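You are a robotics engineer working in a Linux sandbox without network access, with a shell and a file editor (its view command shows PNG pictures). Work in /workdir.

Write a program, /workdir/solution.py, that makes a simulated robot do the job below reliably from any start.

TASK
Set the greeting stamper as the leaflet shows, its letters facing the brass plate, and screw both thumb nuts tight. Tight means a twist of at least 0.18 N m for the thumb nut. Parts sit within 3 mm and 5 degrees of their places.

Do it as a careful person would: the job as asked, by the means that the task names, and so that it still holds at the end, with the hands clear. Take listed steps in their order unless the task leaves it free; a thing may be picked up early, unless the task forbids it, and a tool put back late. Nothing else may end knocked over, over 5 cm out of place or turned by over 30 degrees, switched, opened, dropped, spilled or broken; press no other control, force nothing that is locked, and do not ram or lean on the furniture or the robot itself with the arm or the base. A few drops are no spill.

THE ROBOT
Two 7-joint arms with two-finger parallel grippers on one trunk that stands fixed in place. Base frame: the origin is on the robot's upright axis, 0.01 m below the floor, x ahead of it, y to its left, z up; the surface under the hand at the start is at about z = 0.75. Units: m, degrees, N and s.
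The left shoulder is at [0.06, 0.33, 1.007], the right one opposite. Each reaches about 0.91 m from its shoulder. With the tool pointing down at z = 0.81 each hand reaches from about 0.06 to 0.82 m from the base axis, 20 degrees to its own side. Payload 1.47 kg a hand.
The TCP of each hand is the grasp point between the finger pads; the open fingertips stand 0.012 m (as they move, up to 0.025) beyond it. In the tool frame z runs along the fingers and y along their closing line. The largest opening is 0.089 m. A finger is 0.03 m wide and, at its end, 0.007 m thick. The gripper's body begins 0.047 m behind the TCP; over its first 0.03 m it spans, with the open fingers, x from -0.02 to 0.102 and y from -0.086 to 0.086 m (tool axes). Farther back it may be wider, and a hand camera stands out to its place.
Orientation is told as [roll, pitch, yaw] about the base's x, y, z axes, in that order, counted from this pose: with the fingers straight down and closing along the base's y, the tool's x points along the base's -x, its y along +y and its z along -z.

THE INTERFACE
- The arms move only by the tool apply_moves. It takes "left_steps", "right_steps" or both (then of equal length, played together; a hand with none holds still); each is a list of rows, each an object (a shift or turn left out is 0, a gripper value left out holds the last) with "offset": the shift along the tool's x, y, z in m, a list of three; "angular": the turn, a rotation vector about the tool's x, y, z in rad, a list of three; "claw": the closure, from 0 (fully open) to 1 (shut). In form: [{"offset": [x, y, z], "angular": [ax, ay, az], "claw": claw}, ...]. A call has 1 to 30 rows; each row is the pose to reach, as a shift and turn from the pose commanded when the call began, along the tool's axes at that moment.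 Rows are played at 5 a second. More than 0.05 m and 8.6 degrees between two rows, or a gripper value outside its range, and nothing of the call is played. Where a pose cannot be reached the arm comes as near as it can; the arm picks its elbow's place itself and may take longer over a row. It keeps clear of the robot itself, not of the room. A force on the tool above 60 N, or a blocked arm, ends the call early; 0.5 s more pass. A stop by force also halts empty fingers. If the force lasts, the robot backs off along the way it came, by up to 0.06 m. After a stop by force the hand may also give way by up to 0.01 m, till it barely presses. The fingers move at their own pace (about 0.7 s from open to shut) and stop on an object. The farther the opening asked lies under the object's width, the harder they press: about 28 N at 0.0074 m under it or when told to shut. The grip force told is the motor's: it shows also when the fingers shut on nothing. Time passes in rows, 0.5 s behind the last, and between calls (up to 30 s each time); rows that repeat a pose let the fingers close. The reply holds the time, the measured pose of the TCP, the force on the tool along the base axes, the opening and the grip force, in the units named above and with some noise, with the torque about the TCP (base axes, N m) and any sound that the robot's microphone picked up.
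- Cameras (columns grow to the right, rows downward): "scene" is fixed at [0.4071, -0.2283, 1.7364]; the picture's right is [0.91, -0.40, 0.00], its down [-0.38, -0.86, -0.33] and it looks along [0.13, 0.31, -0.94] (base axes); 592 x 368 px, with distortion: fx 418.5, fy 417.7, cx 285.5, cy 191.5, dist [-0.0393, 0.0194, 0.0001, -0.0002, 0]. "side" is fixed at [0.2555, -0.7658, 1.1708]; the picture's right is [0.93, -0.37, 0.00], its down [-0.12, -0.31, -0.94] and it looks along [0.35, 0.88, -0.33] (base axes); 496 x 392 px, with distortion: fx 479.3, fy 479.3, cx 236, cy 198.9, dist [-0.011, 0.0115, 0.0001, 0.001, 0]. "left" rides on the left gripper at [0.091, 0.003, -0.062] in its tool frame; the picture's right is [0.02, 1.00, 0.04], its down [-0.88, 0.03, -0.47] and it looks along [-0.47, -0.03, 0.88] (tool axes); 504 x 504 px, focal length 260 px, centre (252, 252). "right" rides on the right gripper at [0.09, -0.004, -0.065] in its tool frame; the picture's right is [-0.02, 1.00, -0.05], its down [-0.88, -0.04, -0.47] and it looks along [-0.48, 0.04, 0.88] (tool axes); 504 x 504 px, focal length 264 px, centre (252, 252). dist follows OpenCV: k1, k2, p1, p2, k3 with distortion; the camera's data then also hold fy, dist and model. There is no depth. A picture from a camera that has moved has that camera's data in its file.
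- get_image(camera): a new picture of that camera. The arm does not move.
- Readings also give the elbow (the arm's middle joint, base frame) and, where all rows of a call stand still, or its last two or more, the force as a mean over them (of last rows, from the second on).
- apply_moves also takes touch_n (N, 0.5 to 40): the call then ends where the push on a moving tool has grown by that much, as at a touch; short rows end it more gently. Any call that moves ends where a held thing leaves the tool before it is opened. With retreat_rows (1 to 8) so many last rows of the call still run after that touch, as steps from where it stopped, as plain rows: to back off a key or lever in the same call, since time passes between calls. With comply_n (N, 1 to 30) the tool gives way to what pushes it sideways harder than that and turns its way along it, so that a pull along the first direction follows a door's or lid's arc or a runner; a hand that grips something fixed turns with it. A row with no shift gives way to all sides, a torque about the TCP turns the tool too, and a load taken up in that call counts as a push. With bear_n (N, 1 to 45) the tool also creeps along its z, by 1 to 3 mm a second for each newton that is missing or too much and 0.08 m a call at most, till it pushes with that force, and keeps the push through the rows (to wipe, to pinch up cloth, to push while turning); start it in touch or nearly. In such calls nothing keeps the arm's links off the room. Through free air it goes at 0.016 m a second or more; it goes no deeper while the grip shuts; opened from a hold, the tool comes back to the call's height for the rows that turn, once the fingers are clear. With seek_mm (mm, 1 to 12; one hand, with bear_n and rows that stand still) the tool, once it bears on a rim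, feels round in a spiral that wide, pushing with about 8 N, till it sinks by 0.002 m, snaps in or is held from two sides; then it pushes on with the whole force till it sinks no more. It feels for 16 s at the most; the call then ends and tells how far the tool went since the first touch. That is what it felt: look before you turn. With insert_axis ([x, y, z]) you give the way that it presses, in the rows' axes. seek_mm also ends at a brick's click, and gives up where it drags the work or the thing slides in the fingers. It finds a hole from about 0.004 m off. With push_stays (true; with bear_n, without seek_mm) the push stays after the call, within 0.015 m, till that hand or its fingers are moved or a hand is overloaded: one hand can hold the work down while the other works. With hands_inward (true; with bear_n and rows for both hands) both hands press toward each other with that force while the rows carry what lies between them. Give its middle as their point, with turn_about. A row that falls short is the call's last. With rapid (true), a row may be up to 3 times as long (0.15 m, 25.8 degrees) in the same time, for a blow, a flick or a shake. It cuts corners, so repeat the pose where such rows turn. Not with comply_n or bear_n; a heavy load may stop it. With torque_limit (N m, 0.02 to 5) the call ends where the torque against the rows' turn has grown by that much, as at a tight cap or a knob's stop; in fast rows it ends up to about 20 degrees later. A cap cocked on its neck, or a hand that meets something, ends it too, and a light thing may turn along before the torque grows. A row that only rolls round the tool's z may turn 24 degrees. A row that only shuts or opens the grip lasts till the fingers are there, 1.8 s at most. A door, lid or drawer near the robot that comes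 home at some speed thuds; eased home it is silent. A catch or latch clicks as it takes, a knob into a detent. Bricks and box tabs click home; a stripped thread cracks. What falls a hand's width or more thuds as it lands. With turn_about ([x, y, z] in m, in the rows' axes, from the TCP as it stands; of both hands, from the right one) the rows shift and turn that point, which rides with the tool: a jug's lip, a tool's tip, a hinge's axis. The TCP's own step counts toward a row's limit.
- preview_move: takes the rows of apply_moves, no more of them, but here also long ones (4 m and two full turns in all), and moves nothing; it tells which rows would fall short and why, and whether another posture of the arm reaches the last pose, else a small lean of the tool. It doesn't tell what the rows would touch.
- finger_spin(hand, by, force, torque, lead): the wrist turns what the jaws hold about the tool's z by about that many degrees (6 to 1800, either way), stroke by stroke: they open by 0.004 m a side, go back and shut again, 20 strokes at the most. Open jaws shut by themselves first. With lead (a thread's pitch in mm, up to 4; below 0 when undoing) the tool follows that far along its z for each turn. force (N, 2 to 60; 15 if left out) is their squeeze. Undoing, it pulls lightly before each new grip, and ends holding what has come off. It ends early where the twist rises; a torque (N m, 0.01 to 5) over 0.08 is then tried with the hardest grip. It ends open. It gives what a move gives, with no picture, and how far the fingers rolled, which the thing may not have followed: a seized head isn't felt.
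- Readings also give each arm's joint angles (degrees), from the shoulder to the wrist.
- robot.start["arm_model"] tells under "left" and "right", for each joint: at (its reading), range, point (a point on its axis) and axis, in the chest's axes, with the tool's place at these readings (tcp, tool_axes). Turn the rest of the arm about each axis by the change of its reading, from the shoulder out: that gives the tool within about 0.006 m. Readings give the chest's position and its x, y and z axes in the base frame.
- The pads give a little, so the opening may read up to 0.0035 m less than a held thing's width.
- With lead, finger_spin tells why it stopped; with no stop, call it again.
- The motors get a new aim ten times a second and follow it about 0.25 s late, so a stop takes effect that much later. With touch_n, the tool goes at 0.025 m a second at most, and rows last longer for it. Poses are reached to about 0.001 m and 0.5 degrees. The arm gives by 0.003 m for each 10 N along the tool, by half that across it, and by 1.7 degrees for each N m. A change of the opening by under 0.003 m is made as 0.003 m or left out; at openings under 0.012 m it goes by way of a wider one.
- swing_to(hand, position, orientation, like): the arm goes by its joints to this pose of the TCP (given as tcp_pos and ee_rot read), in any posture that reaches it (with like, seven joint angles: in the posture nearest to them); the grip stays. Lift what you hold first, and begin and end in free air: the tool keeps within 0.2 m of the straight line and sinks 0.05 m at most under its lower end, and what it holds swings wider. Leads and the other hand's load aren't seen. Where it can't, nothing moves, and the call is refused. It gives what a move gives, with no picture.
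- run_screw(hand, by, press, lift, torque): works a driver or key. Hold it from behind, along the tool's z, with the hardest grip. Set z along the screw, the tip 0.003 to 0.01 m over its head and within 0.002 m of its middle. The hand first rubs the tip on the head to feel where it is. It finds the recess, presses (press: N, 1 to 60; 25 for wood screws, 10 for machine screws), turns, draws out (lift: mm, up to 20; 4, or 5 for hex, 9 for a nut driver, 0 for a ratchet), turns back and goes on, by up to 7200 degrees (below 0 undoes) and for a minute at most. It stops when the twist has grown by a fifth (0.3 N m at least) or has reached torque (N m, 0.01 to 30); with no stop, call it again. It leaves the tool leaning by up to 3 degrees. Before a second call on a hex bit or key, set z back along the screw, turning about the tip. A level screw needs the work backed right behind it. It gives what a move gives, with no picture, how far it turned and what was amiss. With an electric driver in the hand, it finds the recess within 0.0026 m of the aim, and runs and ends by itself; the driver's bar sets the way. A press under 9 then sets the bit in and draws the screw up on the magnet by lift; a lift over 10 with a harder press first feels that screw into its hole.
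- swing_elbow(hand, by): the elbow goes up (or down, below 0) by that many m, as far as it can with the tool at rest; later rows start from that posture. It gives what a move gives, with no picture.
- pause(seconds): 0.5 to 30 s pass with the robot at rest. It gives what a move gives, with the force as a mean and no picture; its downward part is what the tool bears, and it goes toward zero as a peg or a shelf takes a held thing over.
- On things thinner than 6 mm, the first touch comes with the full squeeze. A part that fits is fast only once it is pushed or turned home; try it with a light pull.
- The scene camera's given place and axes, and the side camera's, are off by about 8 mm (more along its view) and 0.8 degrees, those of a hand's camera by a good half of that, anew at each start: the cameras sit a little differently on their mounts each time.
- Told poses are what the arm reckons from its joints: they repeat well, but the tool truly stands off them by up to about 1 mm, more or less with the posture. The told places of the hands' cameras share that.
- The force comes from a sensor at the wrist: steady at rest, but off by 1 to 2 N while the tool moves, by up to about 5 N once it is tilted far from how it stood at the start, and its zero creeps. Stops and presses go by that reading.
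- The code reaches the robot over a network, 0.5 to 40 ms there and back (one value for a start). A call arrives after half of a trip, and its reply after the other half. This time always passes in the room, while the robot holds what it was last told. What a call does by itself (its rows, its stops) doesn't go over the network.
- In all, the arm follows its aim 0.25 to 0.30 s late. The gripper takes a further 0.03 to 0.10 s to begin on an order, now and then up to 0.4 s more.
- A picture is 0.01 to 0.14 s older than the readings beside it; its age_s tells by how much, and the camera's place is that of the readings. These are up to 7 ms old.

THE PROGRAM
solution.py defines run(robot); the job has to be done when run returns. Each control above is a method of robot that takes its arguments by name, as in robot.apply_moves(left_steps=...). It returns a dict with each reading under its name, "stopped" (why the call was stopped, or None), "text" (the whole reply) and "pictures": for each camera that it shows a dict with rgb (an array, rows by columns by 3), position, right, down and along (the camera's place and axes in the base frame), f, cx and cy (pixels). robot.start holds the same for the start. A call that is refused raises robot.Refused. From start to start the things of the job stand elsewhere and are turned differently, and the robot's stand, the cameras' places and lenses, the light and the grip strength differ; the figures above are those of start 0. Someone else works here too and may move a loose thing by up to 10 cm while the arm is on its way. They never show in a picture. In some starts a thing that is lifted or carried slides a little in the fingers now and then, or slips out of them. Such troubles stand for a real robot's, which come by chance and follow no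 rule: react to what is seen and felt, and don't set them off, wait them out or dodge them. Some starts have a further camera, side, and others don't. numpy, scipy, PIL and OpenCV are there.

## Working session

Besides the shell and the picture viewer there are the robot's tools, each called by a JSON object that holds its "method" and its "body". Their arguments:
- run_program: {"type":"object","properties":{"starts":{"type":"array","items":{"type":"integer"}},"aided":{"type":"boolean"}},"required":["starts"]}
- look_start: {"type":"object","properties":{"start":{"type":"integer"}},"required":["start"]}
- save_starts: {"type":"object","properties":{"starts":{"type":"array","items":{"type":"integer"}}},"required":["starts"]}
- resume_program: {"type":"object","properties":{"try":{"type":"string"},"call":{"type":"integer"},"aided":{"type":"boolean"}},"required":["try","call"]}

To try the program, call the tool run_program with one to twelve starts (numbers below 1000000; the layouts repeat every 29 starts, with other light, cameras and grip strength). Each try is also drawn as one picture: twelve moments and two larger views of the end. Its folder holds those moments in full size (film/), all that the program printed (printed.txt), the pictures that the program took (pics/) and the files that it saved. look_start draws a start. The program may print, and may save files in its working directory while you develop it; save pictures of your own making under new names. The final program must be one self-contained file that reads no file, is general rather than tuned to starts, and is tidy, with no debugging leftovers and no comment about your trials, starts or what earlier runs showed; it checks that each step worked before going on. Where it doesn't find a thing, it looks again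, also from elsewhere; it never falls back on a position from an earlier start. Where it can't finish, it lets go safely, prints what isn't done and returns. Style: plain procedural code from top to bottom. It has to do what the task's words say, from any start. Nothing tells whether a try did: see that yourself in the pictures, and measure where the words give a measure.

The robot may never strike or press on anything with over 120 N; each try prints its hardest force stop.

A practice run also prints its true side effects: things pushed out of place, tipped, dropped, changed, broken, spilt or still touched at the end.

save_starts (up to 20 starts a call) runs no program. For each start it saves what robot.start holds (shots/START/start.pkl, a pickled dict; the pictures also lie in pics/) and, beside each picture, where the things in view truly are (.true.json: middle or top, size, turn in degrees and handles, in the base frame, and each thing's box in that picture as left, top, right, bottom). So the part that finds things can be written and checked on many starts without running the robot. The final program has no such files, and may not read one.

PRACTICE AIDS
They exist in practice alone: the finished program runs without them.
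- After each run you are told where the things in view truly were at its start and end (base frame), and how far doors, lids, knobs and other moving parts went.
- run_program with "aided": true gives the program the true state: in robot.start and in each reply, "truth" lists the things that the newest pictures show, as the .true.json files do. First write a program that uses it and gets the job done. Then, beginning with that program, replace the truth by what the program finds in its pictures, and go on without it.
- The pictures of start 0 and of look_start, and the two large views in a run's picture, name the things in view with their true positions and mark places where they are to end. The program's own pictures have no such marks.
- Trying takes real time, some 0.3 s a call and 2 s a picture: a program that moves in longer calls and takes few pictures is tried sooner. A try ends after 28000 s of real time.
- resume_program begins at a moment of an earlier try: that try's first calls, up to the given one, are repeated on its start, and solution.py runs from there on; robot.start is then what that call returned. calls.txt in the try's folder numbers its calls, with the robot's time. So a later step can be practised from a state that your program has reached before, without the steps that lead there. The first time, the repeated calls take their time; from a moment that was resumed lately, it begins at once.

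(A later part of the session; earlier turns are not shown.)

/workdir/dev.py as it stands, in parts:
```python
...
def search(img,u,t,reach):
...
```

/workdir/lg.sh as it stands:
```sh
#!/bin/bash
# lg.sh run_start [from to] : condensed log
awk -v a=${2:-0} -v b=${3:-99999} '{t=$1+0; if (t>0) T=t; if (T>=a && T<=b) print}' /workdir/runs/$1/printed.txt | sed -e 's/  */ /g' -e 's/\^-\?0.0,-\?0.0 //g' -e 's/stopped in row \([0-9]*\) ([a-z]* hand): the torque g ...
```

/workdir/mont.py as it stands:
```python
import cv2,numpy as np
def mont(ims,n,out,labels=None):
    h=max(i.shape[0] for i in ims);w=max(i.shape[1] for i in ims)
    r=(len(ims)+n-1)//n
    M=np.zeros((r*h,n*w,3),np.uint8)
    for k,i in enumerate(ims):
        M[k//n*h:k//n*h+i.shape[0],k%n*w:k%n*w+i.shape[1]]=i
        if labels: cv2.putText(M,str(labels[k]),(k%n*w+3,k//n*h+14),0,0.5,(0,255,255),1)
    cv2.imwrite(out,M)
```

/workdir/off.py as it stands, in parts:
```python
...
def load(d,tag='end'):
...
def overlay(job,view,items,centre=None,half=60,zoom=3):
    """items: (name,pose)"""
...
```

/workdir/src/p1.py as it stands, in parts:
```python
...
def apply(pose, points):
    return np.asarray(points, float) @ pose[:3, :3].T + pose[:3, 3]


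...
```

```bash
cd /workdir && grep -v "^left_\|^right_" runs/029_start1/printed.txt | sed -n '/CHECKPOINT nuts/,$p' | grep -v "fit_part\|creep" | cut -c1-700 | head -42; echo; grep -n "green\|red b" runs/029_start15/printed.txt | grep -v fit_part | cut -c1-200 | head -60
```

```text
CHECKPOINT nuts 853.8
 874  pick left frame -> True  (frame <-73.2 -0.2 51.0 v-0.0,15.0 y0.0>) w47.2
 895  confirm_frame  -> True  
 895 slide_frame <615.0 0.0 752.2 ^-0.0,0.0 y-90.0> -> True  
 908  pick left frame -> True  (frame <44.0 -0.2 89.2 v0.0,-45.0 y180.0>) w47.2
 920  pick right first nut -> True  (first nut <-0.4 -0.1 30.0 v-0.0,0.0 y-56.0>) w26.5
~1 ~1 ~1 ~2 ~0 ~0 ~-1 ~0 ~0 1000  spin_nut right first nut 3.62 -> 0.03  
1018 screw_down first nut 3.62 -> 0.03  
1027 is_seated first nut <80.1 0.0 44.0 ^-0.0,0.0 y0.0> -> True  
1039  pick right frame -> True  (frame <43.8 0.3 88.6 v-0.0,-45.0 y0.0>) w47.2
1055  pick left second nut -> True  (second nut <0.4 -0.0 30.1 v-0.0,0.0 y25.2>) w26.5
~0 ~0 ~-1 ~-1 ~-2 ~0 ~-3 ~0 ~0 ~0 ~0 ~1 ~0 ~-1 ~0 ~0 ~-1 ~0 ~1 ~1 ~-2 ~-2 ~-1 ~-1 ~1 ~-1 ~1 ~1 ~1 ~1 ~6 ~5 ~11 ~7 ~15 ~0 ~11 ~14 ~2 ~10 ~9 ~11 ~10 ~13 ~8 ~15 ~12 ~7 ~15 ~8 ~10 ~5 ~18 ~3 ~9 ~14 ~5 ~5 ~15 ~1 ~-1 ~14 ~11 ~6 ~8 ~10 ~16 ~19 ~-3 ~9 ~-2 ~11 ~8 ~13 ~4 ~9 ~23 ~4 ~12 ~20 ~18 ~4 ~16 ~17 ~0 ~17 ~19 ~-2 ~13 ~17 ~19 ~5 ~15 ~18 ~11 ~15 ~18 ~10 ~18 ~15 1312  spin_nut left second nut 7.91 -> 0.17  
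1332 screw_down second nut 7.91 -> 0.17  
1349  pick left frame -> True  (frame <44.1 0.2 89.5 v0.0,-45.0 y180.0>) w47.2
1362  pick right first nut -> True  (first nut <-0.5 0.1 29.8 v-0.0,0.0 y-56.5>) w26.5
~8 ~5 ~6 ~7 ~6 ~5 ~6 ~7 ~7 ~9 ~7 ~0 ~-3 ~10 ~11 ~10 ~14 ~17 ~16 ~18 ~16 ~15 ~24 ~20 ~24 ~24 ~16 ~13 ~7 ~19 ~14 ~13 ~13 ~22 ~13 ~9 ~20 1434  spin_nut right first nut 3.79 -> 0.23  
1452 screw_down first nut 3.79 -> 0.23  
1468  pick right frame -> True  (frame <43.6 -0.0 89.1 v-0.0,-45.0 y0.0>) w47.2
1483  pick left second nut -> True  (second nut <-0.0 0.1 29.7 v-0.0,0.0 y25.7>) w26.5
~18 ~11 ~12 ~19 ~15 ~11 ~18 ~14 ~11 ~18 ~13 ~14 ~11 ~15 ~14 ~12 ~16 ~16 ~11 ~17 ~15 ~14 ~9 ~15 ~12 ~8 ~19 ~12 ~9 ~20 ~16 ~15 ~7 ~19 ~12 ~9 ~20 ~12 ~11 ~19 ~19 ~12 ~9 ~18 ~12 ~11 ~18 ~12 ~12 ~15 ~18 ~13 ~12 ~18 ~10 ~10 ~16 ~14 ~4 ~16 ~17 ~10 ~8 ~15 ~16 ~8 ~16 ~16 ~10 ~16 ~18 ~15 1622  spin_nut left second nut 3.00 -> 0.18  
1640 screw_down second nut 3.00 -> 0.18  
1649  pick right frame -> True  (frame <43.6 0.1 89.1 v-0.0,-45.0 y0.0>) w47.2
1665  pick left second nut -> True  (second nut <-0.0 -0.1 30.1 v-0.0,0.0 y25.8>) w26.5
~17 ~15 ~9 ~20 ~14 ~9 ~19 ~11 ~11 ~18 ~15 ~14 ~9 ~11 ~13 ~7 ~20 ~13 ~7 ~18 ~13 ~11 ~11 ~14 ~11 ~8 ~18 ~14 ~9 ~17 ~15 ~11 ~11 ~18 ~9 ~11 ~19 ~13 ~8 ~16 ~16 ~15 ~4 ~13 ~9 ~10 ~16 ~11 ~12 ~16 ~16 ~14 ~8 ~16 ~15 ~12 ~15 ~15 ~11 ~16 ~18 ~15 ~9 ~17 ~7 ~10 ~18 ~13 ~2 ~18 ~16 ~13 1805  spin_nut left second nut 3.00 -> 0.18  
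1824 screw_down second nut 3.00 -> 0.18  
1833  pick right frame -> True  (frame <44.4 0.4 88.9 v-0.0,-45.0 y0.0>) w47.2
1848  pick left second nut -> True  (second nut <0.5 0.1 30.1 v-0.0,0.0 y25.9>) w26.5
~13 ~11 ~9 ~20 ~9 ~11 ~18 ~14 ~10 ~19 ~17 ~9 ~10 ~14 ~12 ~5 ~16 ~13 ~9 ~20 ~9 ~11 ~9 ~18 ~9 ~11 ~19 ~14 ~11 ~19 ~19 ~14 ~11 ~19 ~14 ~8 ~17 ~14 ~9 ~16 ~17 ~14 ~8 ~18 1934  spin_nut left second nut 3.00 -> 0.19  
1953 screw_down second nut 3.00 -> 0.19  
1970  pick left frame -> True  (frame <44.2 0.5 89.4 v0.0,-45.0 y180.0>) w47.2
1982  pick right first nut -> True  (first nut <0.0 0.0 30.2 v-0.0,0.0 y-55.9>) w26.5
# start [0.1, 0.01, -0.07] [-0.1, 0.1, 1.2] 27.5 0.0265 (39.0, 0.801)
0.21 0.15 0.12 0.25 0.12 0.13 0.21 0.1 0.13 0.25 # short [0.06, -0.01, 0.25] [-0.3, -0.1, 0.8] 28.1 0.0265 (37.0, 0.801)
# long slow [0.02, 0.05, 0.3] [-2.2, 0.3, 1.0] 27.8 0.0265 (36.0, 0.801)
# long fast [0.02, -0.03, 0.26] [-1.7, 0.0, 1.1] 28.0 0.0265 (35.0, 0.801)
0.21 0.05 0.18 0.26 0.09 0.16 0.29 0.06 0.19 0.27 # shut [0.05, 0.11, 0.27] [-0.2, 0.1, 0.7] 28.0 0.0265 (33.0, 0.801)
0.25 0.08 0.13 0.26 0.12 0.21 0.21 0.06 0.15 0.25 # deep [0.08, 0.04, 0.25] [-0.6, 0.5, 1.0] 28.3 0.026 (32.0, 0.802)
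clock: 2083.4
# spin [0.03, 0.05, 0.02] [0.4, -0.1, 0.6] 0.2 0.0396 (31.0, 0.801)
2099 screw_down first nut 3 -> 0  
2115  pick right frame -> True  (frame <43.7 0.0 88.3 v-0.0,-45.0 y0.0>) w47.2
2130  pick left second nut -> True  (second nut <0.1 -0.1 29.8 v-0.0,0.0 y25.8>) w26.5

8: 123 read_order  -> (red block orange block green block blue block purple block)  
13: 146   fit_any_pose (view22 view23) red block -> None  
14: 152   fit_any_pose (view22 view23 view24) red block -> <451.1 -269.4 742.0 ^40.8,-80.2 y27.0> [2s] 
15: 152  examine red block <429.9 -272.7 736.8 ^-0.0,0.0 y0.0> -> True [3s] <451.1 -269.4 742.0 ^40.8,-80.2 y27.0>
16: 152 locate red block -> True [3s] 
31: 216   fit_any_pose (view33 view34) green block -> <591.0 131.8 738.2 ^-0.0,-0.0 y-35.9>  
32: 216  examine green block <591.1 134.9 736.8 ^-0.0,0.0 y0.0> -> True  <591.0 131.8 738.2 ^-0.0,-0.0 y-35.9>
33: 216 locate green block -> True  
38: 227  is_seated red block <-45.6 0.0 1.2 ^-0.0,0.0 y0.0> -> False  
39: 227  choose_grip red block -> (right <19.9 -0.0 21.4 ^-0.0,-90.0 y180.0> 26.58)  
42: 245  pick right red block -> True  (red block <21.1 -0.1 19.9 ^-0.0,-90.0 y-180.0>) w26.8
47: 273    fit_any_pose (view38 view39) red block -> None  
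48: 278    fit_any_pose (view38 view39 view40) red block -> <541.4 -20.5 748.1 ^86.9,-23.4 y75.0> [2s] 
49: 278   examine red block <541.9 -19.0 748.3 ^87.0,-23.5 y75.0> -> True [3s] <541.4 -20.5 748.1 ^86.9,-23.4 y75.0>
50: 278  locate red block -> True [3s] 
51: 278  is_seated red block <-45.6 0.0 1.2 ^-0.0,0.0 y0.0> -> False  
52: 278  choose_grip red block -> (right <21.1 -0.0 28.3 v0.0,45.0 y180.0> 26.58) [2s] 
55: 298  pick right red block -> True  (red block <5.6 0.2 34.7 v-0.0,45.0 y180.0>) w26.8
60: 330    fit_any_pose (view42 view43) red block -> None  
61: 336    fit_any_pose (view42 view43 view44) red block -> <542.1 -19.2 748.0 ^-63.3,-63.9 y-44.7> [2s] 
62: 336   examine red block <541.3 -19.0 748.4 ^-63.8,-63.8 y-45.0> -> True [3s] <542.1 -19.2 748.0 ^-63.3,-63.9 y-44.7>
63: 336  locate red block -> True [3s] 
64: 336  is_seated red block <-45.6 0.0 1.2 ^-0.0,0.0 y0.0> -> False  
65: 336  choose_grip red block -> (right <18.6 -0.0 33.6 v0.0,30.0 y180.0> 26.58)  
68: 359  pick right red block -> True  (red block <0.0 -0.0 38.2 v-0.0,30.0 y180.0>) w26.8
72: 375   examine red block <541.8 -20.2 790.0 ^11.8,-20.2 y117.5> -> False  <541.8 -20.2 790.0 ^11.8,-20.2 y117.5>
73: 392    fit_any_pose (view48 view49) red block -> None  
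74: 398    fit_any_pose (view48 view49 view50) red block -> <588.6 50.2 727.3 ^-0.0,0.0 y5.9> [2s] 
75: 398   examine red block <594.0 51.4 738.4 ^-0.0,0.0 y0.0> -> True [3s] <588.6 50.2 727.3 ^-0.0,0.0 y5.9>
76: 398  locate red block -> True [3s] 
77: 398  is_seated red block <-45.6 0.0 1.2 ^-0.0,0.0 y0.0> -> False  
78: 398  choose_grip red block -> (right <0.0 0.0 41.2 v-0.0,0.0 y0.0> 26.58)  
81: 425  pick right red block -> True  (red block <-0.1 0.1 40.6 v-0.0,0.0 y0.0>) w26.8
88: 449    fit_any_pose (view53 view54) red block -> None  
89: 455    fit_any_pose (view53 view54 view55) red block -> None [2s] 
90: 455   examine red block <588.2 50.2 809.6 ^-0.0,0.0 y5.4> -> False [3s] <588.2 50.2 809.6 ^-0.0,0.0 y5.4>
91: 468    fit_any_pose (view57 view58) red block -> None  
92: 474    fit_any_pose (view57 view58 view59) red block -> None [2s] 
93: 474   examine red block <586.7 45.5 738.4 ^-0.0,0.0 y0.0> -> False [3s] <588.2 50.2 809.6 ^-0.0,0.0 y5.4>
94: 493    fit_any_pose (view61 view62) red block -> None  
95: 499    fit_any_pose (view61 view62 view63) red block -> <586.8 51.0 727.0 ^0.0,0.0 y6.6> [2s] 
96: 499   examine red block <588.2 50.2 740.0 ^-0.0,0.0 y0.0> -> True [3s] <586.8 51.0 727.0 ^0.0,0.0 y6.6>
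97: 499  locate red block -> True [10s] 
98: 499  is_seated red block <-45.6 0.0 1.2 ^-0.0,0.0 y0.0> -> False  
99: 499  choose_grip red block -> (right <0.0 0.0 41.2 v-0.0,0.0 y180.0> 26.58)  
102: 522  pick right red block -> True  (red block <0.6 -0.1 40.8 v-0.0,0.0 y180.0>) w26.8
115: 556  is_seated red block <-45.6 0.0 1.2 ^-0.0,0.0 y0.0> -> True  
116: 556 fit_in red block -> True [29s] 
204:CHECKPOINT green 825.7
205: 826  is_seated green block <0.0 0.0 1.2 ^-0.0,0.0 y0.0> -> False  
206: 826  choose_grip green block -> (left <7.0 -0.0 41.2 v-0.0,0.0 y180.0> 26.58)  
209: 843  pick left green block -> True  (green block <-6.7 0.1 42.2 v-0.0,0.0 y180.0>) w26.8
216: 863    fit_any_pose (view95 view96) green block -> None  
217: 869    fit_any_pose (view95 view96 view97) green block -> <605.0 122.5 749.5 ^55.1,71.2 y-37.7> [2s] 
218: 869   examine green block <590.9 131.4 811.7 ^-0.0,0.3 y-36.3> -> True [3s] <605.0 122.5 749.5 ^55.1,71.2 y-37.7>
219: 869  locate green block -> True [3s] 
220: 869  is_seated green block <0.0 0.0 1.2 ^-0.0,0.0 y0.0> -> False  
221: 869  choose_grip green block -> (left <-19.7 0.0 24.0 ^0.0,97.5 y180.0> 26.58)  
224: 886  pick left green block -> True  (green block <-20.8 -0.1 22.4 ^-0.0,97.5 y-180.0>) w26.8
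229: 921    fit_any_pose (view99 view100) green block -> None  
```

```bash
cd /workdir; sed -n '39,116p' runs/029_start15/printed.txt | cut -c1-170; sed -n '206,275p' runs/029_start15/printed.txt | grep -v "fit_any\|locate\|is_seated" | cut -c1-170
```

```text
 227  choose_grip red block -> (right <19.9 -0.0 21.4 ^-0.0,-90.0 y180.0> 26.58)  
 238   fit_part (view37) red block -> (<452.2 -268.6 742.1 ^39.8,-80.7 y26.3> 0.78)  
 243   creep right <433.0 -278.1 761.9 v-0.0,0.0 y-153.7> -> 0.52  <433.1 -277.6 761.9 v-0.0,0.1 y-153.9>[-0.2, -0.2, 0.3]
 245  pick right red block -> True  (red block <21.1 -0.1 19.9 ^-0.0,-90.0 y-180.0>) w26.8
 246  insert right -> False  
 253   creep right <535.9 -39.4 776.5 v0.0,0.0 y-105.0> -> 0.68  <535.3 -39.2 776.4 v-0.0,-0.1 y-105.0>[-0.3, 0.0, 0.2]
 256   creep right <535.9 -39.4 765.5 v0.0,0.0 y-105.0> -> 2.73  <536.4 -39.4 768.2 v-0.0,-0.1 y-105.1>[-0.5, -0.2, 0.4]
 262  set_aside right -> None  
 273    fit_any_pose (view38 view39) red block -> None  
 278    fit_any_pose (view38 view39 view40) red block -> <541.4 -20.5 748.1 ^86.9,-23.4 y75.0> [2s] 
 278   examine red block <541.9 -19.0 748.3 ^87.0,-23.5 y75.0> -> True [3s] <541.4 -20.5 748.1 ^86.9,-23.4 y75.0>
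 278  locate red block -> True [3s] 
 278  is_seated red block <-45.6 0.0 1.2 ^-0.0,0.0 y0.0> -> False  
 278  choose_grip red block -> (right <21.1 -0.0 28.3 v0.0,45.0 y180.0> 26.58) [2s] 
 292   fit_part (view41) red block -> (<541.3 -20.6 748.2 ^86.6,-24.3 y74.3> 0.73)  
 297   creep right <533.6 -47.9 769.3 v43.3,-12.2 y-105.7> -> 0.63  <533.2 -47.9 768.8 v43.3,-11.8 y-105.5>[-0.5, -0.8, 0.3]
 298  pick right red block -> True  (red block <5.6 0.2 34.7 v-0.0,45.0 y180.0>) w26.8
 299  insert right -> False  
 312   creep right <521.4 1.3 777.2 v-31.8,-31.8 y135.0> -> 0.33  <521.6 1.5 777.0 v-32.0,-32.0 y135.0>[0.0, 0.6, -0.2]
 314   creep right <521.4 1.3 766.2 v-31.8,-31.8 y135.0> -> 2.71  <521.3 1.4 768.9 v-32.0,-32.0 y135.0>[0.0, 1.0, 0.5]
 320  set_aside right -> None  
 330    fit_any_pose (view42 view43) red block -> None  
 336    fit_any_pose (view42 view43 view44) red block -> <542.1 -19.2 748.0 ^-63.3,-63.9 y-44.7> [2s] 
 336   examine red block <541.3 -19.0 748.4 ^-63.8,-63.8 y-45.0> -> True [3s] <542.1 -19.2 748.0 ^-63.3,-63.9 y-44.7>
 336  locate red block -> True [3s] 
 336  is_seated red block <-45.6 0.0 1.2 ^-0.0,0.0 y0.0> -> False  
 336  choose_grip red block -> (right <18.6 -0.0 33.6 v0.0,30.0 y180.0> 26.58)  
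 352   fit_part (view45) red block -> (<542.2 -18.8 748.1 ^-63.6,-63.7 y-45.0> 0.91)  
 357   creep right <518.5 4.9 766.7 v-42.4,-42.4 y135.0> -> 0.94  <518.9 4.6 765.9 v-42.5,-42.3 y135.0>[0.0, 0.8, 0.3]
 359  pick right red block -> True  (red block <0.0 -0.0 38.2 v-0.0,30.0 y180.0>) w26.8
 360  insert right -> False  
   STOP right stopped in row 26 (right hand): the held thing left the tool; the commanded pose is now the measured one <522.9 -14.0 831.4 v-7.8,-29.0 y-15.0> <521.7 -9.9 
 371  set_aside right -> None  
 375   examine red block <541.8 -20.2 790.0 ^11.8,-20.2 y117.5> -> False  <541.8 -20.2 790.0 ^11.8,-20.2 y117.5>
 392    fit_any_pose (view48 view49) red block -> None  
 398    fit_any_pose (view48 view49 view50) red block -> <588.6 50.2 727.3 ^-0.0,0.0 y5.9> [2s] 
 398   examine red block <594.0 51.4 738.4 ^-0.0,0.0 y0.0> -> True [3s] <588.6 50.2 727.3 ^-0.0,0.0 y5.9>
 398  locate red block -> True [3s] 
 398  is_seated red block <-45.6 0.0 1.2 ^-0.0,0.0 y0.0> -> False  
 398  choose_grip red block -> (right <0.0 0.0 41.2 v-0.0,0.0 y0.0> 26.58)  
 418   fit_part (view51) red block -> (<587.2 50.0 727.2 ^0.0,0.0 y5.3> 0.61)  
 423   creep right <587.2 50.0 768.4 v0.0,0.0 y5.3> -> 0.76  <587.1 50.1 767.7 v-0.1,0.2 y5.4>[0.2, 0.2, 0.2]
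 425  pick right red block -> True  (red block <-0.1 0.1 40.6 v-0.0,0.0 y0.0>) w26.8
   STOP right stopped in row 4 (right hand): the held thing left the tool; the commanded pose is now the measured one <600.0 -66.7 849.0 v-0.0,0.0 y-95.2> <588.0 50.1 850
 428    fit_part (view52) red block -> (<588.0 49.4 809.5 ^-0.0,-0.0 y5.3> 0.06)  
 428    fit_part (view52) red block -> (<603.8 50.9 819.6 ^2.1,-22.8 y5.3> 0.28)  
 428   check_hold  -> False  <-0.1 0.1 40.6 v-0.0,0.0 y0.0> w14.8
 428  insert right -> False  
 434  set_aside right -> None  
 449    fit_any_pose (view53 view54) red block -> None  
 455    fit_any_pose (view53 view54 view55) red block -> None [2s] 
 455   examine red block <588.2 50.2 809.6 ^-0.0,0.0 y5.4> -> False [3s] <588.2 50.2 809.6 ^-0.0,0.0 y5.4>
 468    fit_any_pose (view57 view58) red block -> None  
 474    fit_any_pose (view57 view58 view59) red block -> None [2s] 
 474   examine red block <586.7 45.5 738.4 ^-0.0,0.0 y0.0> -> False [3s] <588.2 50.2 809.6 ^-0.0,0.0 y5.4>
 493    fit_any_pose (view61 view62) red block -> None  
 499    fit_any_pose (view61 view62 view63) red block -> <586.8 51.0 727.0 ^0.0,0.0 y6.6> [2s] 
 499   examine red block <588.2 50.2 740.0 ^-0.0,0.0 y0.0> -> True [3s] <586.8 51.0 727.0 ^0.0,0.0 y6.6>
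 499  locate red block -> True [10s] 
 499  is_seated red block <-45.6 0.0 1.2 ^-0.0,0.0 y0.0> -> False  
 499  choose_grip red block -> (right <0.0 0.0 41.2 v-0.0,0.0 y180.0> 26.58)  
 514   fit_part (view64) red block -> (<586.3 49.9 727.0 ^-0.0,-0.0 y5.5> 0.61)  
 521   creep right <586.3 49.9 768.2 v-0.0,-0.0 y-174.5> -> 0.64  <585.7 50.0 767.9 v-0.1,0.1 y-174.3>[-0.5, -0.5, 0.3]
 522  pick right red block -> True  (red block <0.6 -0.1 40.8 v-0.0,0.0 y180.0>) w26.8
 529    fit_part (view65) red block -> (<600.0 -66.8 808.6 ^0.1,-0.1 y-95.3> 0.24)  
 529    fit_part (view65) red block -> (<600.6 -60.5 805.1 ^5.4,-0.6 y-95.3> 0.52)  
 529   check_hold  -> True  <-5.6 -0.1 44.4 v0.0,-5.2 y180.0> w26.8
 529   fit_part (view65) frame -> (<595.9 -112.0 738.5 ^-0.0,0.0 y-95.2> 0.85)  
 533    fit_part (view66) red block -> (<600.2 -67.0 759.2 ^0.2,-0.2 y-95.3> 0.41)  
 533    fit_part (view66) red block -> (<599.4 -75.8 759.6 ^-13.3,1.1 y-95.3> 0.78)  
 533   check_hold  -> True  <3.2 -0.1 44.7 v0.0,8.3 y180.0> w26.8
 533   fit_part (view66) frame -> (<596.4 -112.4 737.9 ^-0.0,-0.0 y-95.2> 0.81)  
 538   creep right <600.1 -70.2 782.4 v8.2,-0.7 y84.8> -> 2.14  <600.1 -70.1 784.5 v8.1,-0.6 y84.8>[-1.8, -1.1, 4.2]
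 538  insert right -> True  
 556   fit_part (view67) frame -> (<595.8 -112.3 738.0 ^0.0,-0.0 y-95.2> 0.82)  
 556   fit_part (view67) red block -> (<600.0 -66.2 739.7 ^-0.4,0.2 y-95.3> 0.69)  
 556  is_seated red block <-45.6 0.0 1.2 ^-0.0,0.0 y0.0> -> True  
 556 fit_in red block -> True [29s] 
 826  choose_grip green block -> (left <7.0 -0.0 41.2 v-0.0,0.0 y180.0> 26.58)  
 836   fit_part (view93) green block -> (<591.4 131.9 738.3 ^0.0,0.0 y-36.3> 0.96)  
 842   creep left <597.1 127.7 779.5 v0.0,0.0 y143.7> -> 1.29  <596.3 127.2 780.4 v0.2,-0.0 y143.7>[-0.4, 0.4, 0.5]
 843  pick left green block -> True  (green block <-6.7 0.1 42.2 v-0.0,0.0 y180.0>) w26.8
   STOP left stopped in row 4 (left hand): the held thing left the tool; the commanded pose is now the measured one <595.8 -118.9 850.6 v-0.0,0.0 y84.7> <596.6 127.6 853.
 846    fit_part (view94) green block -> (<590.7 131.4 811.7 ^0.0,0.2 y-36.3> 0.13)  
 846    fit_part (view94) green block -> (<590.1 131.9 810.6 ^-0.5,-0.5 y-36.3> 0.16)  
 846   check_hold  -> False  <-6.7 0.1 42.2 v-0.0,0.0 y180.0> w14.8
 846  insert left -> False  
 852  set_aside left -> None  
 869   examine green block <590.9 131.4 811.7 ^-0.0,0.3 y-36.3> -> True [3s] <605.0 122.5 749.5 ^55.1,71.2 y-37.7>
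 869  choose_grip green block -> (left <-19.7 0.0 24.0 ^0.0,97.5 y180.0> 26.58)  
 879   fit_part (view98) green block -> (<605.9 121.8 749.5 ^55.1,71.2 y-37.8> 0.99)  
 884   creep left <624.8 107.2 769.2 v4.6,5.9 y142.2> -> 0.66  <625.0 107.8 769.2 v4.6,6.1 y142.4>[-0.1, 0.5, 0.3]
 886  pick left green block -> True  (green block <-20.8 -0.1 22.4 ^-0.0,97.5 y-180.0>) w26.8
 887  insert left -> False  
 897   creep left <499.9 -51.5 776.1 v-1.9,-7.2 y-15.0> -> 0.69  <499.5 -51.6 776.6 v-2.0,-7.1 y-15.3>[-0.2, 0.6, -0.1]
 900   creep left <499.9 -51.5 765.1 v-1.9,-7.2 y-15.0> -> 4.03  <499.8 -51.6 769.1 v-2.0,-7.1 y-15.3>[-0.2, 0.7, 0.7]
 906  set_aside left -> None  
 927   examine green block <522.4 -57.9 749.6 ^-23.7,-86.7 y164.8> -> True [3s] <522.6 -58.0 747.7 ^-23.6,-86.9 y164.8>
 927  choose_grip green block -> (right <-20.0 0.0 31.0 v-0.0,-37.5 y0.0> 26.58)  
 938   fit_part (view102) green block -> (<523.1 -57.7 747.8 ^-25.0,-86.5 y163.9> 0.89)  
 943   creep right <493.3 -49.0 767.9 v-14.6,-50.4 y163.9> -> 0.21  <493.2 -49.2 767.8 v-14.7,-50.5 y164.0>[-0.5, 1.1, -0.1]
 945  pick right green block -> True  (green block <3.2 -0.0 36.9 v-0.0,37.5 y0.0>) w26.8
 946  insert right -> False  
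   STOP right stopped in row 9 (right hand): the held thing left the tool; the commanded pose is now the measured one <505.4 -47.8 777.5 v-18.8,-32.5 y-30.0> <505.3 -47.9
 954   creep right <505.4 -47.8 777.5 v-18.8,-32.5 y-30.0> -> 11.46  <505.3 -47.9 789.0 v-18.8,-32.6 y-30.0>[0.1, 1.0, -0.2]
 960  set_aside right -> None  
 974   examine green block <522.6 -57.7 758.0 ^0.0,-0.1 y-29.9> -> True [3s] <511.1 -52.3 748.5 ^-59.8,-67.3 y-41.6>
 974  choose_grip green block -> (right <18.6 -0.0 33.6 v0.0,30.0 y180.0> 26.58)  
 986   fit_part (view106) green block -> (<511.2 -51.9 748.5 ^-60.2,-66.9 y-42.0> 0.94)  
 991   creep right <486.2 -29.5 767.1 v-40.1,-44.6 y138.0> -> 0.38  <486.3 -29.8 767.3 v-40.0,-44.9 y138.2>[-0.1, 1.5, -0.4]
 993  pick right green block -> True  (green block <0.7 0.2 39.0 v-0.0,30.0 y180.0>) w26.8
 994  insert right -> False  
   STOP right stopped in row 14 (right hand): the held thing left the tool; the commanded pose is now the measured one <504.3 -53.0 832.4 v-7.8,-29.0 y-15.0> <492.6 -38.5
1002  set_aside right -> None  
1021   examine green block <516.5 -55.2 781.4 ^-4.1,-62.4 y48.5> -> True [3s] <508.8 -75.1 748.6 ^0.2,-90.0 y0.1>
1021  choose_grip green block -> None  
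1037   examine green block <508.8 -75.1 748.6 ^0.2,-90.0 y0.1> -> True [3s] <508.3 -75.2 748.2 ^0.0,-90.0 y0.0>
1037  choose_grip green block -> None  
1054   examine green block <508.3 -75.2 748.2 ^0.0,-90.0 y0.0> -> True [3s] <508.4 -75.3 748.1 ^-0.2,-90.0 y-0.2>
1054  choose_grip green block -> None  
1070   examine green block <508.4 -75.3 748.1 ^-0.2,-90.0 y-0.2> -> True [3s] <508.3 -75.2 748.2 ^-0.1,-90.0 y-0.1>
```

```bash
cd /workdir && cat > t16.py <<'EOF'
from off import *
job,V=load('runs/029_start15');job['held']={}
ims=[];lab=[]
for n,c in [(45,(542,-20,750)),(48,(588,50,750)),(49,(588,50,750)),(50,(588,50,750)),(52,None),(53,(588,50,750)),(65,None),(66,None),(67,(600,-66,760)),(68,(600,-66,760)),(94,None),(122,(500,-85,750)),(123,(500,-85,750)),(124,(500,-85,750))]:
    v=V[n];c=np.array(c) if c else apply(v['tool'],(0,0,15))
    ims.append(overlay(job,v,[],centre=c,half=70,zoom=2));lab.append(str(n))
mont(ims,5,'v/a.png',lab)
EOF
python t16.py
```

```text
(no output)
```

View /workdir/v/a.png

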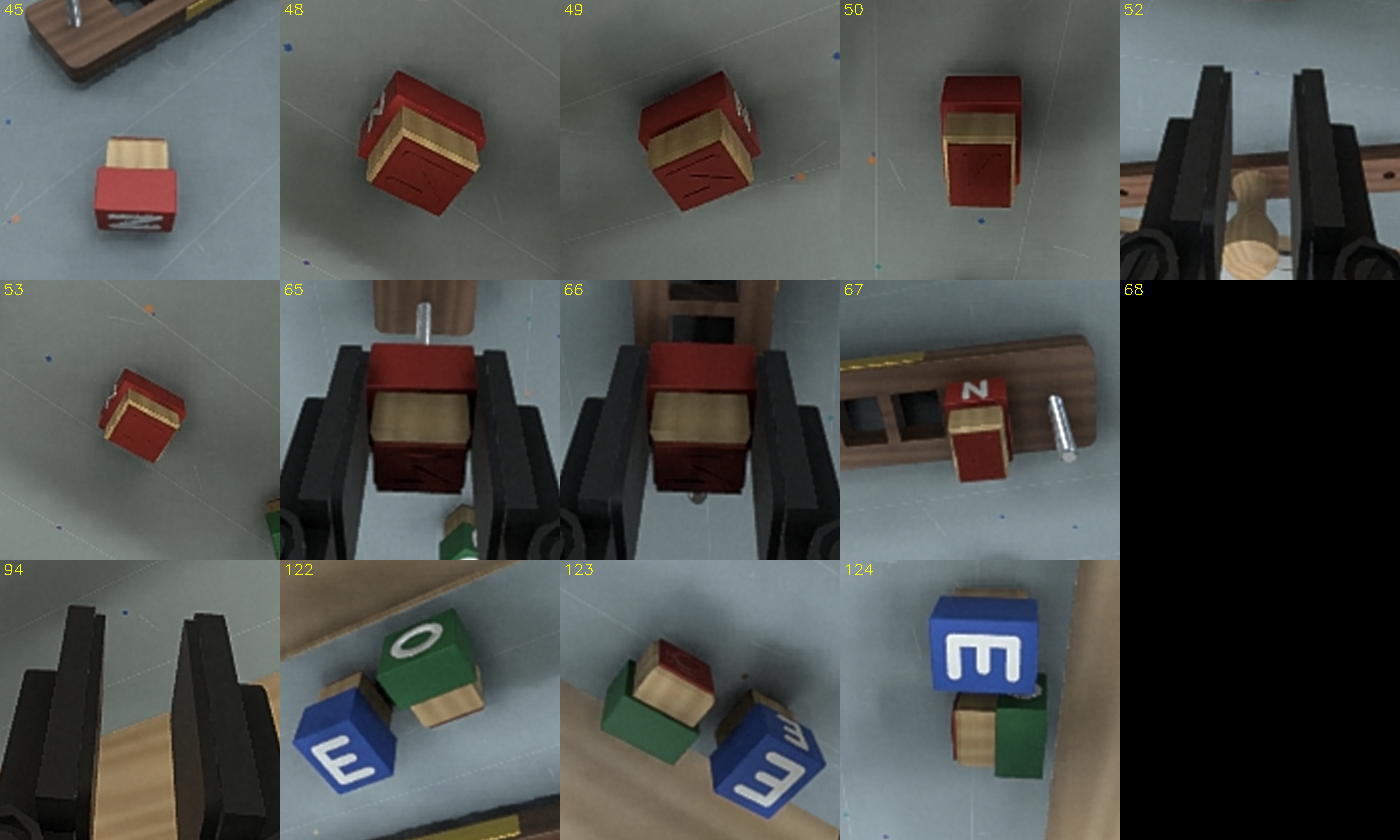

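```bash
cd /workdir
cat > slips.py <<'EOF'
import glob,re,sys
for f in sorted(glob.glob('runs/0*/printed.txt')):
    if f.split('/')[1]<sys.argv[1]: continue
    out=[];h0=None
    for l in open(f):
        m=re.search(r'pick (\w+) (.*?) -> True +\(.*?<(\S+) (\S+) (\S+) (.)(\S+),(\S+) y',l)
        if 'CHECKPOINT nuts' in l: break
        if m and m[2]!='frame': out.append(m[2][:3]+('%s%.0f'%(m[6],abs(float(m[8]))) if abs(float(m[8]))>1 else ''));h0=[float(m[k]) for k in (3,5,8)];t0=float(l.split()[0])
        m=re.search(r'row (\d+) .*left the tool',l)
        if m: out[-1]+='!!r'+m[1]
        m=re.search(r'check_hold +-> True +<(\S+) (\S+) (\S+) .(\S+),(\S+) y',l)
        if m:
            h=[float(m[k]) for k in (1,3,5)]
            if max(abs(h[0]-h0[0]),abs(h[1]-h0[1]),abs(h[2]-h0[2])/2)>1.6: out[-1]+='(%.0f,%.0f,%.0fd)'%tuple(a-b for a,b in zip(h,h0))
            h0=h
    if out: print(f.split('/')[1],' '.join(out))
EOF
python slips.py 010; sed -n '117,203p' runs/029_start15/printed.txt | grep -v "fit_part\|locate\|creep" | cut -c1-150
```

```text
010_start7 fir
015_start7 sec
016_start7 cov sec
017_start7 sec
018_start7 sec
019_start7 fir
020_start7 fir
021_start7 fir sec
022_start0 red red purv52 purv30 pur gre gre gre ora blu covv10 fir fir sec sec
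022_start12 red purv60 purv15 pur grev8 gre bluv15 blu ora ora covv20 sec
022_start26 red(0,1,8d) red(-1,4,2d) pur pur gre(-2,1,-2d)
022_start3 red(5,6,15d) red purv8 gre gre ora ora ora blu covv20 fir!!r11 fir secv10 sec
023_start1 red pur gre ora blu covv10 secv20 sec fir
023_start12 red purv68 purv30 pur grev15 bluv15 blu ora ora covv20 sec fir fir
023_start15 red^90!!r12 redv30 red ora!!r18 orav30 ora gre blu pur covv10(-10,8,-10d) cov fir
023_start22 red ora gre bluv30 blu purv8 covv20 fir fir secv10 secv10 sec
023_start26 red pur pur gre bluv30 blu ora ora ora cov cov secv20 sec firv20!!r15
023_start27 red red blu gre ora pur pur covv30 firv20 fir!!r2 fir!!r11 fir sec sec
024_start12 fir
025_start12 fir
026_start26 fir^60 firv68 fir
027_start15 fir^60 fir^60!!r8 fir^60 firv68 fir sec
029_start1 red pur(2,-1,2d) gre ora blu blu covv10 secv20 sec fir
029_start15 red^90 redv45 redv30!!r26 red!!r4 red(-6,4,-5d)(9,0,14d) ora!!r10 orav52 orav30 ora(2,-0,8d) ora gre!!r4 gre^98 grev38!!r9 grev30!!r14
CHECKPOINT orange 555.9
 556  is_seated orange block <-22.8 0.0 1.2 ^-0.0,0.0 y0.0> -> False  
 556  choose_grip orange block -> (right <7.0 0.0 41.2 v-0.0,0.0 y0.0> 26.58)  
 572  pick right orange block -> True  (orange block <6.7 -0.1 40.6 v-0.0,0.0 y0.0>) w26.8
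   STOP right stopped in row 10 (right hand): the held thing left the tool; the commanded pose is now the measured one <597.3 -96.3 849.0 v-0.0,0.0 y-
   SOUND thud
 577   check_hold  -> False  <6.7 -0.1 40.6 v-0.0,0.0 y0.0> w14.8
 577  insert right -> False  
 583  set_aside right -> None  
 598   examine orange block <528.5 123.6 823.2 ^-0.0,-0.1 y163.4> -> False  <528.5 123.6 823.2 ^-0.0,-0.1 y163.4>
 613    fit_any_pose (view73 view74) orange block -> None  
 619    fit_any_pose (view73 view74 view75) orange block -> <489.7 163.6 752.0 ^-20.7,-105.0 y165.4> [3s] 
 619   examine orange block <467.4 169.0 738.4 ^-0.0,0.0 y0.0> -> True [3s] <489.7 163.6 752.0 ^-20.7,-105.0 y165.4>
 619  is_seated orange block <-22.8 0.0 1.2 ^-0.0,0.0 y0.0> -> False  
 619  choose_grip orange block -> (right <-21.9 0.0 25.5 v-0.0,-52.5 y0.0> 26.58)  
 641  pick right orange block -> True  (orange block <7.1 -0.0 32.9 v-0.0,52.5 y0.0>) w26.8
 642  insert right -> False  
 658  set_aside right -> None  
 669    fit_any_pose (view77 view78) orange block -> None  
 676    fit_any_pose (view77 view78 view79) orange block -> <522.4 -57.3 748.1 ^-44.3,-78.4 y150.5> [2s] 
 676   examine orange block <522.9 -57.8 749.0 ^-44.9,-77.8 y150.0> -> True [3s] <522.4 -57.3 748.1 ^-44.3,-78.4 y150.5>
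 676  is_seated orange block <-22.8 0.0 1.2 ^-0.0,0.0 y0.0> -> False  
 676  choose_grip orange block -> (right <-18.6 0.0 33.6 v-0.0,-30.0 y0.0> 26.58)  
 698  pick right orange block -> True  (orange block <0.6 -0.1 39.3 v-0.0,30.0 y0.0>) w26.8
 699  insert right -> False  
 719  set_aside right -> None  
 728    fit_any_pose (view81 view82) orange block -> <522.2 -57.5 737.7 ^0.0,-0.0 y-15.5>  
 728   examine orange block <522.4 -57.8 737.4 ^0.2,0.1 y-14.8> -> True  <522.2 -57.5 737.7 ^0.0,-0.0 y-15.5>
 728  is_seated orange block <-22.8 0.0 1.2 ^-0.0,0.0 y0.0> -> False  
 728  choose_grip orange block -> (right <7.0 0.0 41.2 v-0.0,0.0 y0.0> 26.58) [2s] 
 743  pick right orange block -> True  (orange block <6.8 0.0 41.3 v-0.0,0.0 y0.0>) w26.8
 749   check_hold  -> True  <6.8 0.0 41.3 v-0.0,0.0 y0.0> w26.8
 753   check_hold  -> True  <5.6 0.0 42.4 v-0.0,0.7 y0.0> w26.8
 760   check_hold  -> True  <7.8 0.0 41.9 v-0.0,8.5 y0.0> w26.8
 760  insert right -> False  
 775  set_aside right -> None  
 783    fit_any_pose (view87 view88) orange block -> <524.1 -58.7 737.6 ^0.0,0.0 y-30.0>  
 783   examine orange block <522.7 -57.9 742.1 ^0.0,-0.0 y-29.8> -> True  <524.1 -58.7 737.6 ^0.0,0.0 y-30.0>
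 783  is_seated orange block <-22.8 0.0 1.2 ^-0.0,0.0 y0.0> -> False  
 783  choose_grip orange block -> (right <7.0 -0.0 41.2 v-0.0,0.0 y180.0> 26.58)  
 796  pick right orange block -> True  (orange block <-6.8 -0.1 41.3 v-0.0,0.0 y180.0>) w26.8
 802   check_hold  -> True  <-7.0 -0.0 41.3 v-0.0,-0.0 y180.0> w26.8
 805   check_hold  -> True  <-6.9 -0.0 41.3 v-0.0,0.0 y180.0> w26.8
 810  insert right -> True  
 826  is_seated orange block <-22.8 0.0 1.2 ^-0.0,0.0 y0.0> -> True  
 826 fit_in orange block -> True [18s] 
```

```bash
cd /workdir && W=170 ./lg.sh 029_start15 740 812 | grep -v locate; echo; grep -h -B1 "is_seated .* block.*True" runs/02[2-9]*/printed.txt | grep fit_part | sed 's/.*> \([0-9.]*\)).*/\1/' | sort | tr '\n' ' '; echo; for r in 022_start0 022_start3 023_start26; do echo $r; grep "choose_grip\|insert\|CHECK\|is_seated.*True" runs/$r/printed.txt | cut -c1-110 | awk '/green|orange/{p=1} p' | head -16; done
```

```text
 742 creep right <529.0 -59.9 779.0 v0.0,-0.0 y-15.8> -> 0.52 <528.8 -59.4 778.9 v-0.2,-0.2 y-15.7>[0.0, -0.5, 0.5]
 743 pick right orange block -> True (orange block <6.8 0.0 41.3 v-0.0,0.0 y0.0>) w26.8
 749 fit_part (view84) orange block -> (<597.3 -89.8 807.8 ^0.1,0.1 y-95.2> 0.92) 
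 749 fit_part (view84) orange block -> (<597.3 -89.7 807.7 ^0.8,0.0 y-95.2> 0.94) 
 749 check_hold -> True <6.8 0.0 41.3 v-0.0,0.0 y0.0> w26.8
 749 fit_part (view84) frame -> (<596.1 -112.5 738.1 y-95.1> 0.78) 
 753 fit_part (view85) orange block -> (<598.1 -89.4 758.8 ^0.1,0.1 y-95.2> 0.64) 
 753 fit_part (view85) orange block -> (<598.0 -90.6 757.8 ^0.8,0.1 y-95.2> 0.78) 
 753 check_hold -> True <5.6 0.0 42.4 v-0.0,0.7 y0.0> w26.8
 753 fit_part (view85) frame -> (<596.2 -112.1 738.2 y-95.0> 0.82) 
 757 creep right <597.7 -94.4 780.4 v-0.7,0.1 y-95.0> -> 14.06 <598.2 -94.3 794.4 v-0.4,-0.2 y-95.2>[-0.5, -0.5, 0.6]
 760 fit_part (view86) orange block -> (<598.0 -88.9 758.8 ^0.1,0.2 y-95.2> 0.68) 
 760 fit_part (view86) orange block -> (<598.2 -86.8 759.2 ^7.8,-0.5 y-95.3> 0.80) 
 760 check_hold -> True <7.8 0.0 41.9 v-0.0,8.5 y0.0> w26.8
 760 fit_part (view86) frame -> (<596.2 -111.9 738.3 y-95.0> 0.80) 
 760 insert right -> False 
 767 creep right <524.0 -58.5 789.0 v-4.3,-7.3 y-30.0> -> 0.54 <523.7 -58.1 789.2 v-4.2,-7.4 y-29.8>[-0.2, -0.3, 0.3]
 769 creep right <524.0 -58.5 778.0 v-4.3,-7.3 y-30.0> -> 6.73 <524.0 -58.7 784.7 v-4.1,-7.4 y-29.8>[-0.5, -0.2, 0.6]
 775 set_aside right -> None 
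 783 fit_any_pose (view87 view88) orange block -> <524.1 -58.7 737.6 y-30.0> 
 783 examine orange block <522.7 -57.9 742.1 y-29.8> -> True <524.1 -58.7 737.6 y-30.0>
 783 is_seated orange block <-22.8 0.0 1.2 y0.0> -> False 
 783 choose_grip orange block -> (right <7.0 -0.0 41.2 v-0.0,0.0 y180.0> 26.58) 
 789 fit_part (view89) orange block -> (<524.6 -58.4 737.6 y-30.4> 0.93) 
 794 creep right <530.7 -62.0 778.9 v0.0,0.0 y149.6> -> 0.57 <530.4 -62.1 778.4 v-0.1,0.2 y149.6>[-0.3, -0.4, 0.1]
 796 pick right orange block -> True (orange block <-6.8 -0.1 41.3 v-0.0,0.0 y180.0>) w26.8
 802 fit_part (view90) orange block -> (<598.9 -89.2 807.9 ^0.1,-0.2 y-95.0> 0.87) 
 802 fit_part (view90) orange block -> (<598.9 -89.1 808.0 ^0.3,-0.2 y-95.0> 0.87) 
 802 check_hold -> True <-7.0 -0.0 41.3 v-0.0,-0.0 y180.0> w26.8
 802 fit_part (view90) frame -> (<596.3 -112.2 737.6 y-95.2> 0.90) 
 805 fit_part (view91) orange block -> (<598.6 -89.6 758.9 ^0.1,-0.1 y-95.5> 0.84) 
 805 fit_part (view91) orange block -> (<598.7 -89.4 758.0 ^-1.3,0.0 y-95.5> 0.84) 
 805 check_hold -> True <-6.9 -0.0 41.3 v-0.0,0.0 y180.0> w26.8
 805 fit_part (view91) frame -> (<596.3 -112.1 737.8 y-95.0> 0.87) 
 810 creep right <597.6 -96.3 778.8 v0.0,-0.0 y85.0> -> 1.40 <598.0 -96.5 780.1 v0.1,-0.0 y85.0>[-0.8, -0.7, 2.3]
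 810 insert right -> True 

0.69 0.71 0.73 0.75 0.78 0.78 0.80 0.80 0.80 0.81 0.81 0.81 0.83 0.83 0.83 0.83 0.83 0.84 0.85 0.86 0.86 0.86 0.88 0.88 0.88 0.88 0.88 0.88 0.89 0.89 0.90 0.90 0.91 0.92 0.93 0.93 0.93 0.95 0.95 0.95 0.95 0.95 0.96 0.96 0.96 0.96 0.96 0.98 0.98 0.98 0.98 0.98 0.98 1.00 1.00 
022_start0
CHECKPOINT green 485.7
 486  choose_grip green block -> (right <0.0 0.0 43.0 v-0.0,0.0 y180.0> 29.61)  
 504  insert right -> False  
 537  choose_grip green block -> (left <0.0 0.0 43.0 v-0.0,0.0 y0.0> 29.61)  
 549  insert left -> False  
 572  choose_grip green block -> (left <7.0 -0.0 43.0 v-0.0,0.0 y180.0> 29.61)  
 600  insert left -> True  
 610  is_seated green block <0.0 0.0 1.4 ^-0.0,0.0 y0.0> -> True  
CHECKPOINT orange 610.5
 610  choose_grip orange block -> (left <7.0 -0.0 43.0 v-0.0,0.0 y180.0> 29.61)  
 640  insert left -> True  
 650  is_seated orange block <25.4 0.0 1.4 ^-0.0,0.0 y0.0> -> True  
CHECKPOINT blue 650.0
 650  choose_grip blue block -> (left <7.0 -0.0 43.0 v-0.0,0.0 y180.0> 29.61)  
 678  insert left -> True  
 688  is_seated blue block <50.8 0.0 1.4 ^-0.0,0.0 y0.0> -> True  
022_start3
CHECKPOINT green 456.6
 457  choose_grip green block -> (left <7.0 0.0 41.8 v-0.0,0.0 y0.0> 27.62)  
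 474  insert left -> False  
 499  choose_grip green block -> (left <7.0 0.0 41.8 v-0.0,0.0 y0.0> 27.62)  
 525  insert left -> True  
 536  is_seated green block <0.0 0.0 1.3 ^-0.0,0.0 y0.0> -> True  
CHECKPOINT orange 535.5
 536  choose_grip orange block -> (right <0.0 0.0 41.8 v-0.0,0.0 y0.0> 27.62)  
 553  insert right -> False  
 585  choose_grip orange block -> (left <7.0 0.0 41.8 v-0.0,0.0 y0.0> 27.62)  
 617  insert left -> False  
 640  choose_grip orange block -> (left <7.0 0.0 41.8 v-0.0,0.0 y0.0> 27.62)  
 666  insert left -> True  
 676  is_seated orange block <23.7 0.0 1.3 ^-0.0,0.0 y0.0> -> True  
CHECKPOINT blue 675.7
 676  choose_grip blue block -> (left <7.0 0.0 41.8 v-0.0,0.0 y0.0> 27.62)  
023_start26
CHECKPOINT green 375.0
 375  choose_grip green block -> (left <7.0 0.0 41.2 v-0.0,0.0 y0.0> 26.51)  
 407  insert left -> True  
 423  is_seated green block <0.0 0.0 1.2 ^-0.0,0.0 y0.0> -> True  
CHECKPOINT blue 422.8
 423  choose_grip blue block -> (left <4.3 0.0 41.9 v-0.0,-7.5 y0.0> 26.51)  
 448  choose_grip blue block -> (right <-18.6 0.0 33.5 v-0.0,-30.0 y0.0> 26.51)  
 474  insert right -> False  
 518  choose_grip blue block -> (left <7.0 -0.0 41.2 v-0.0,0.0 y180.0> 26.51)  
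 545  insert left -> True  
 556  is_seated blue block <22.7 0.0 1.2 ^-0.0,0.0 y0.0> -> True  
CHECKPOINT orange 555.7
 556  choose_grip orange block -> (left <7.0 0.0 41.2 v-0.0,0.0 y0.0> 26.51)  
 622  insert left -> False  
 653  choose_grip orange block -> (left <7.0 -0.0 41.2 v-0.0,0.0 y180.0> 26.51)  
 677  insert left -> False  
```

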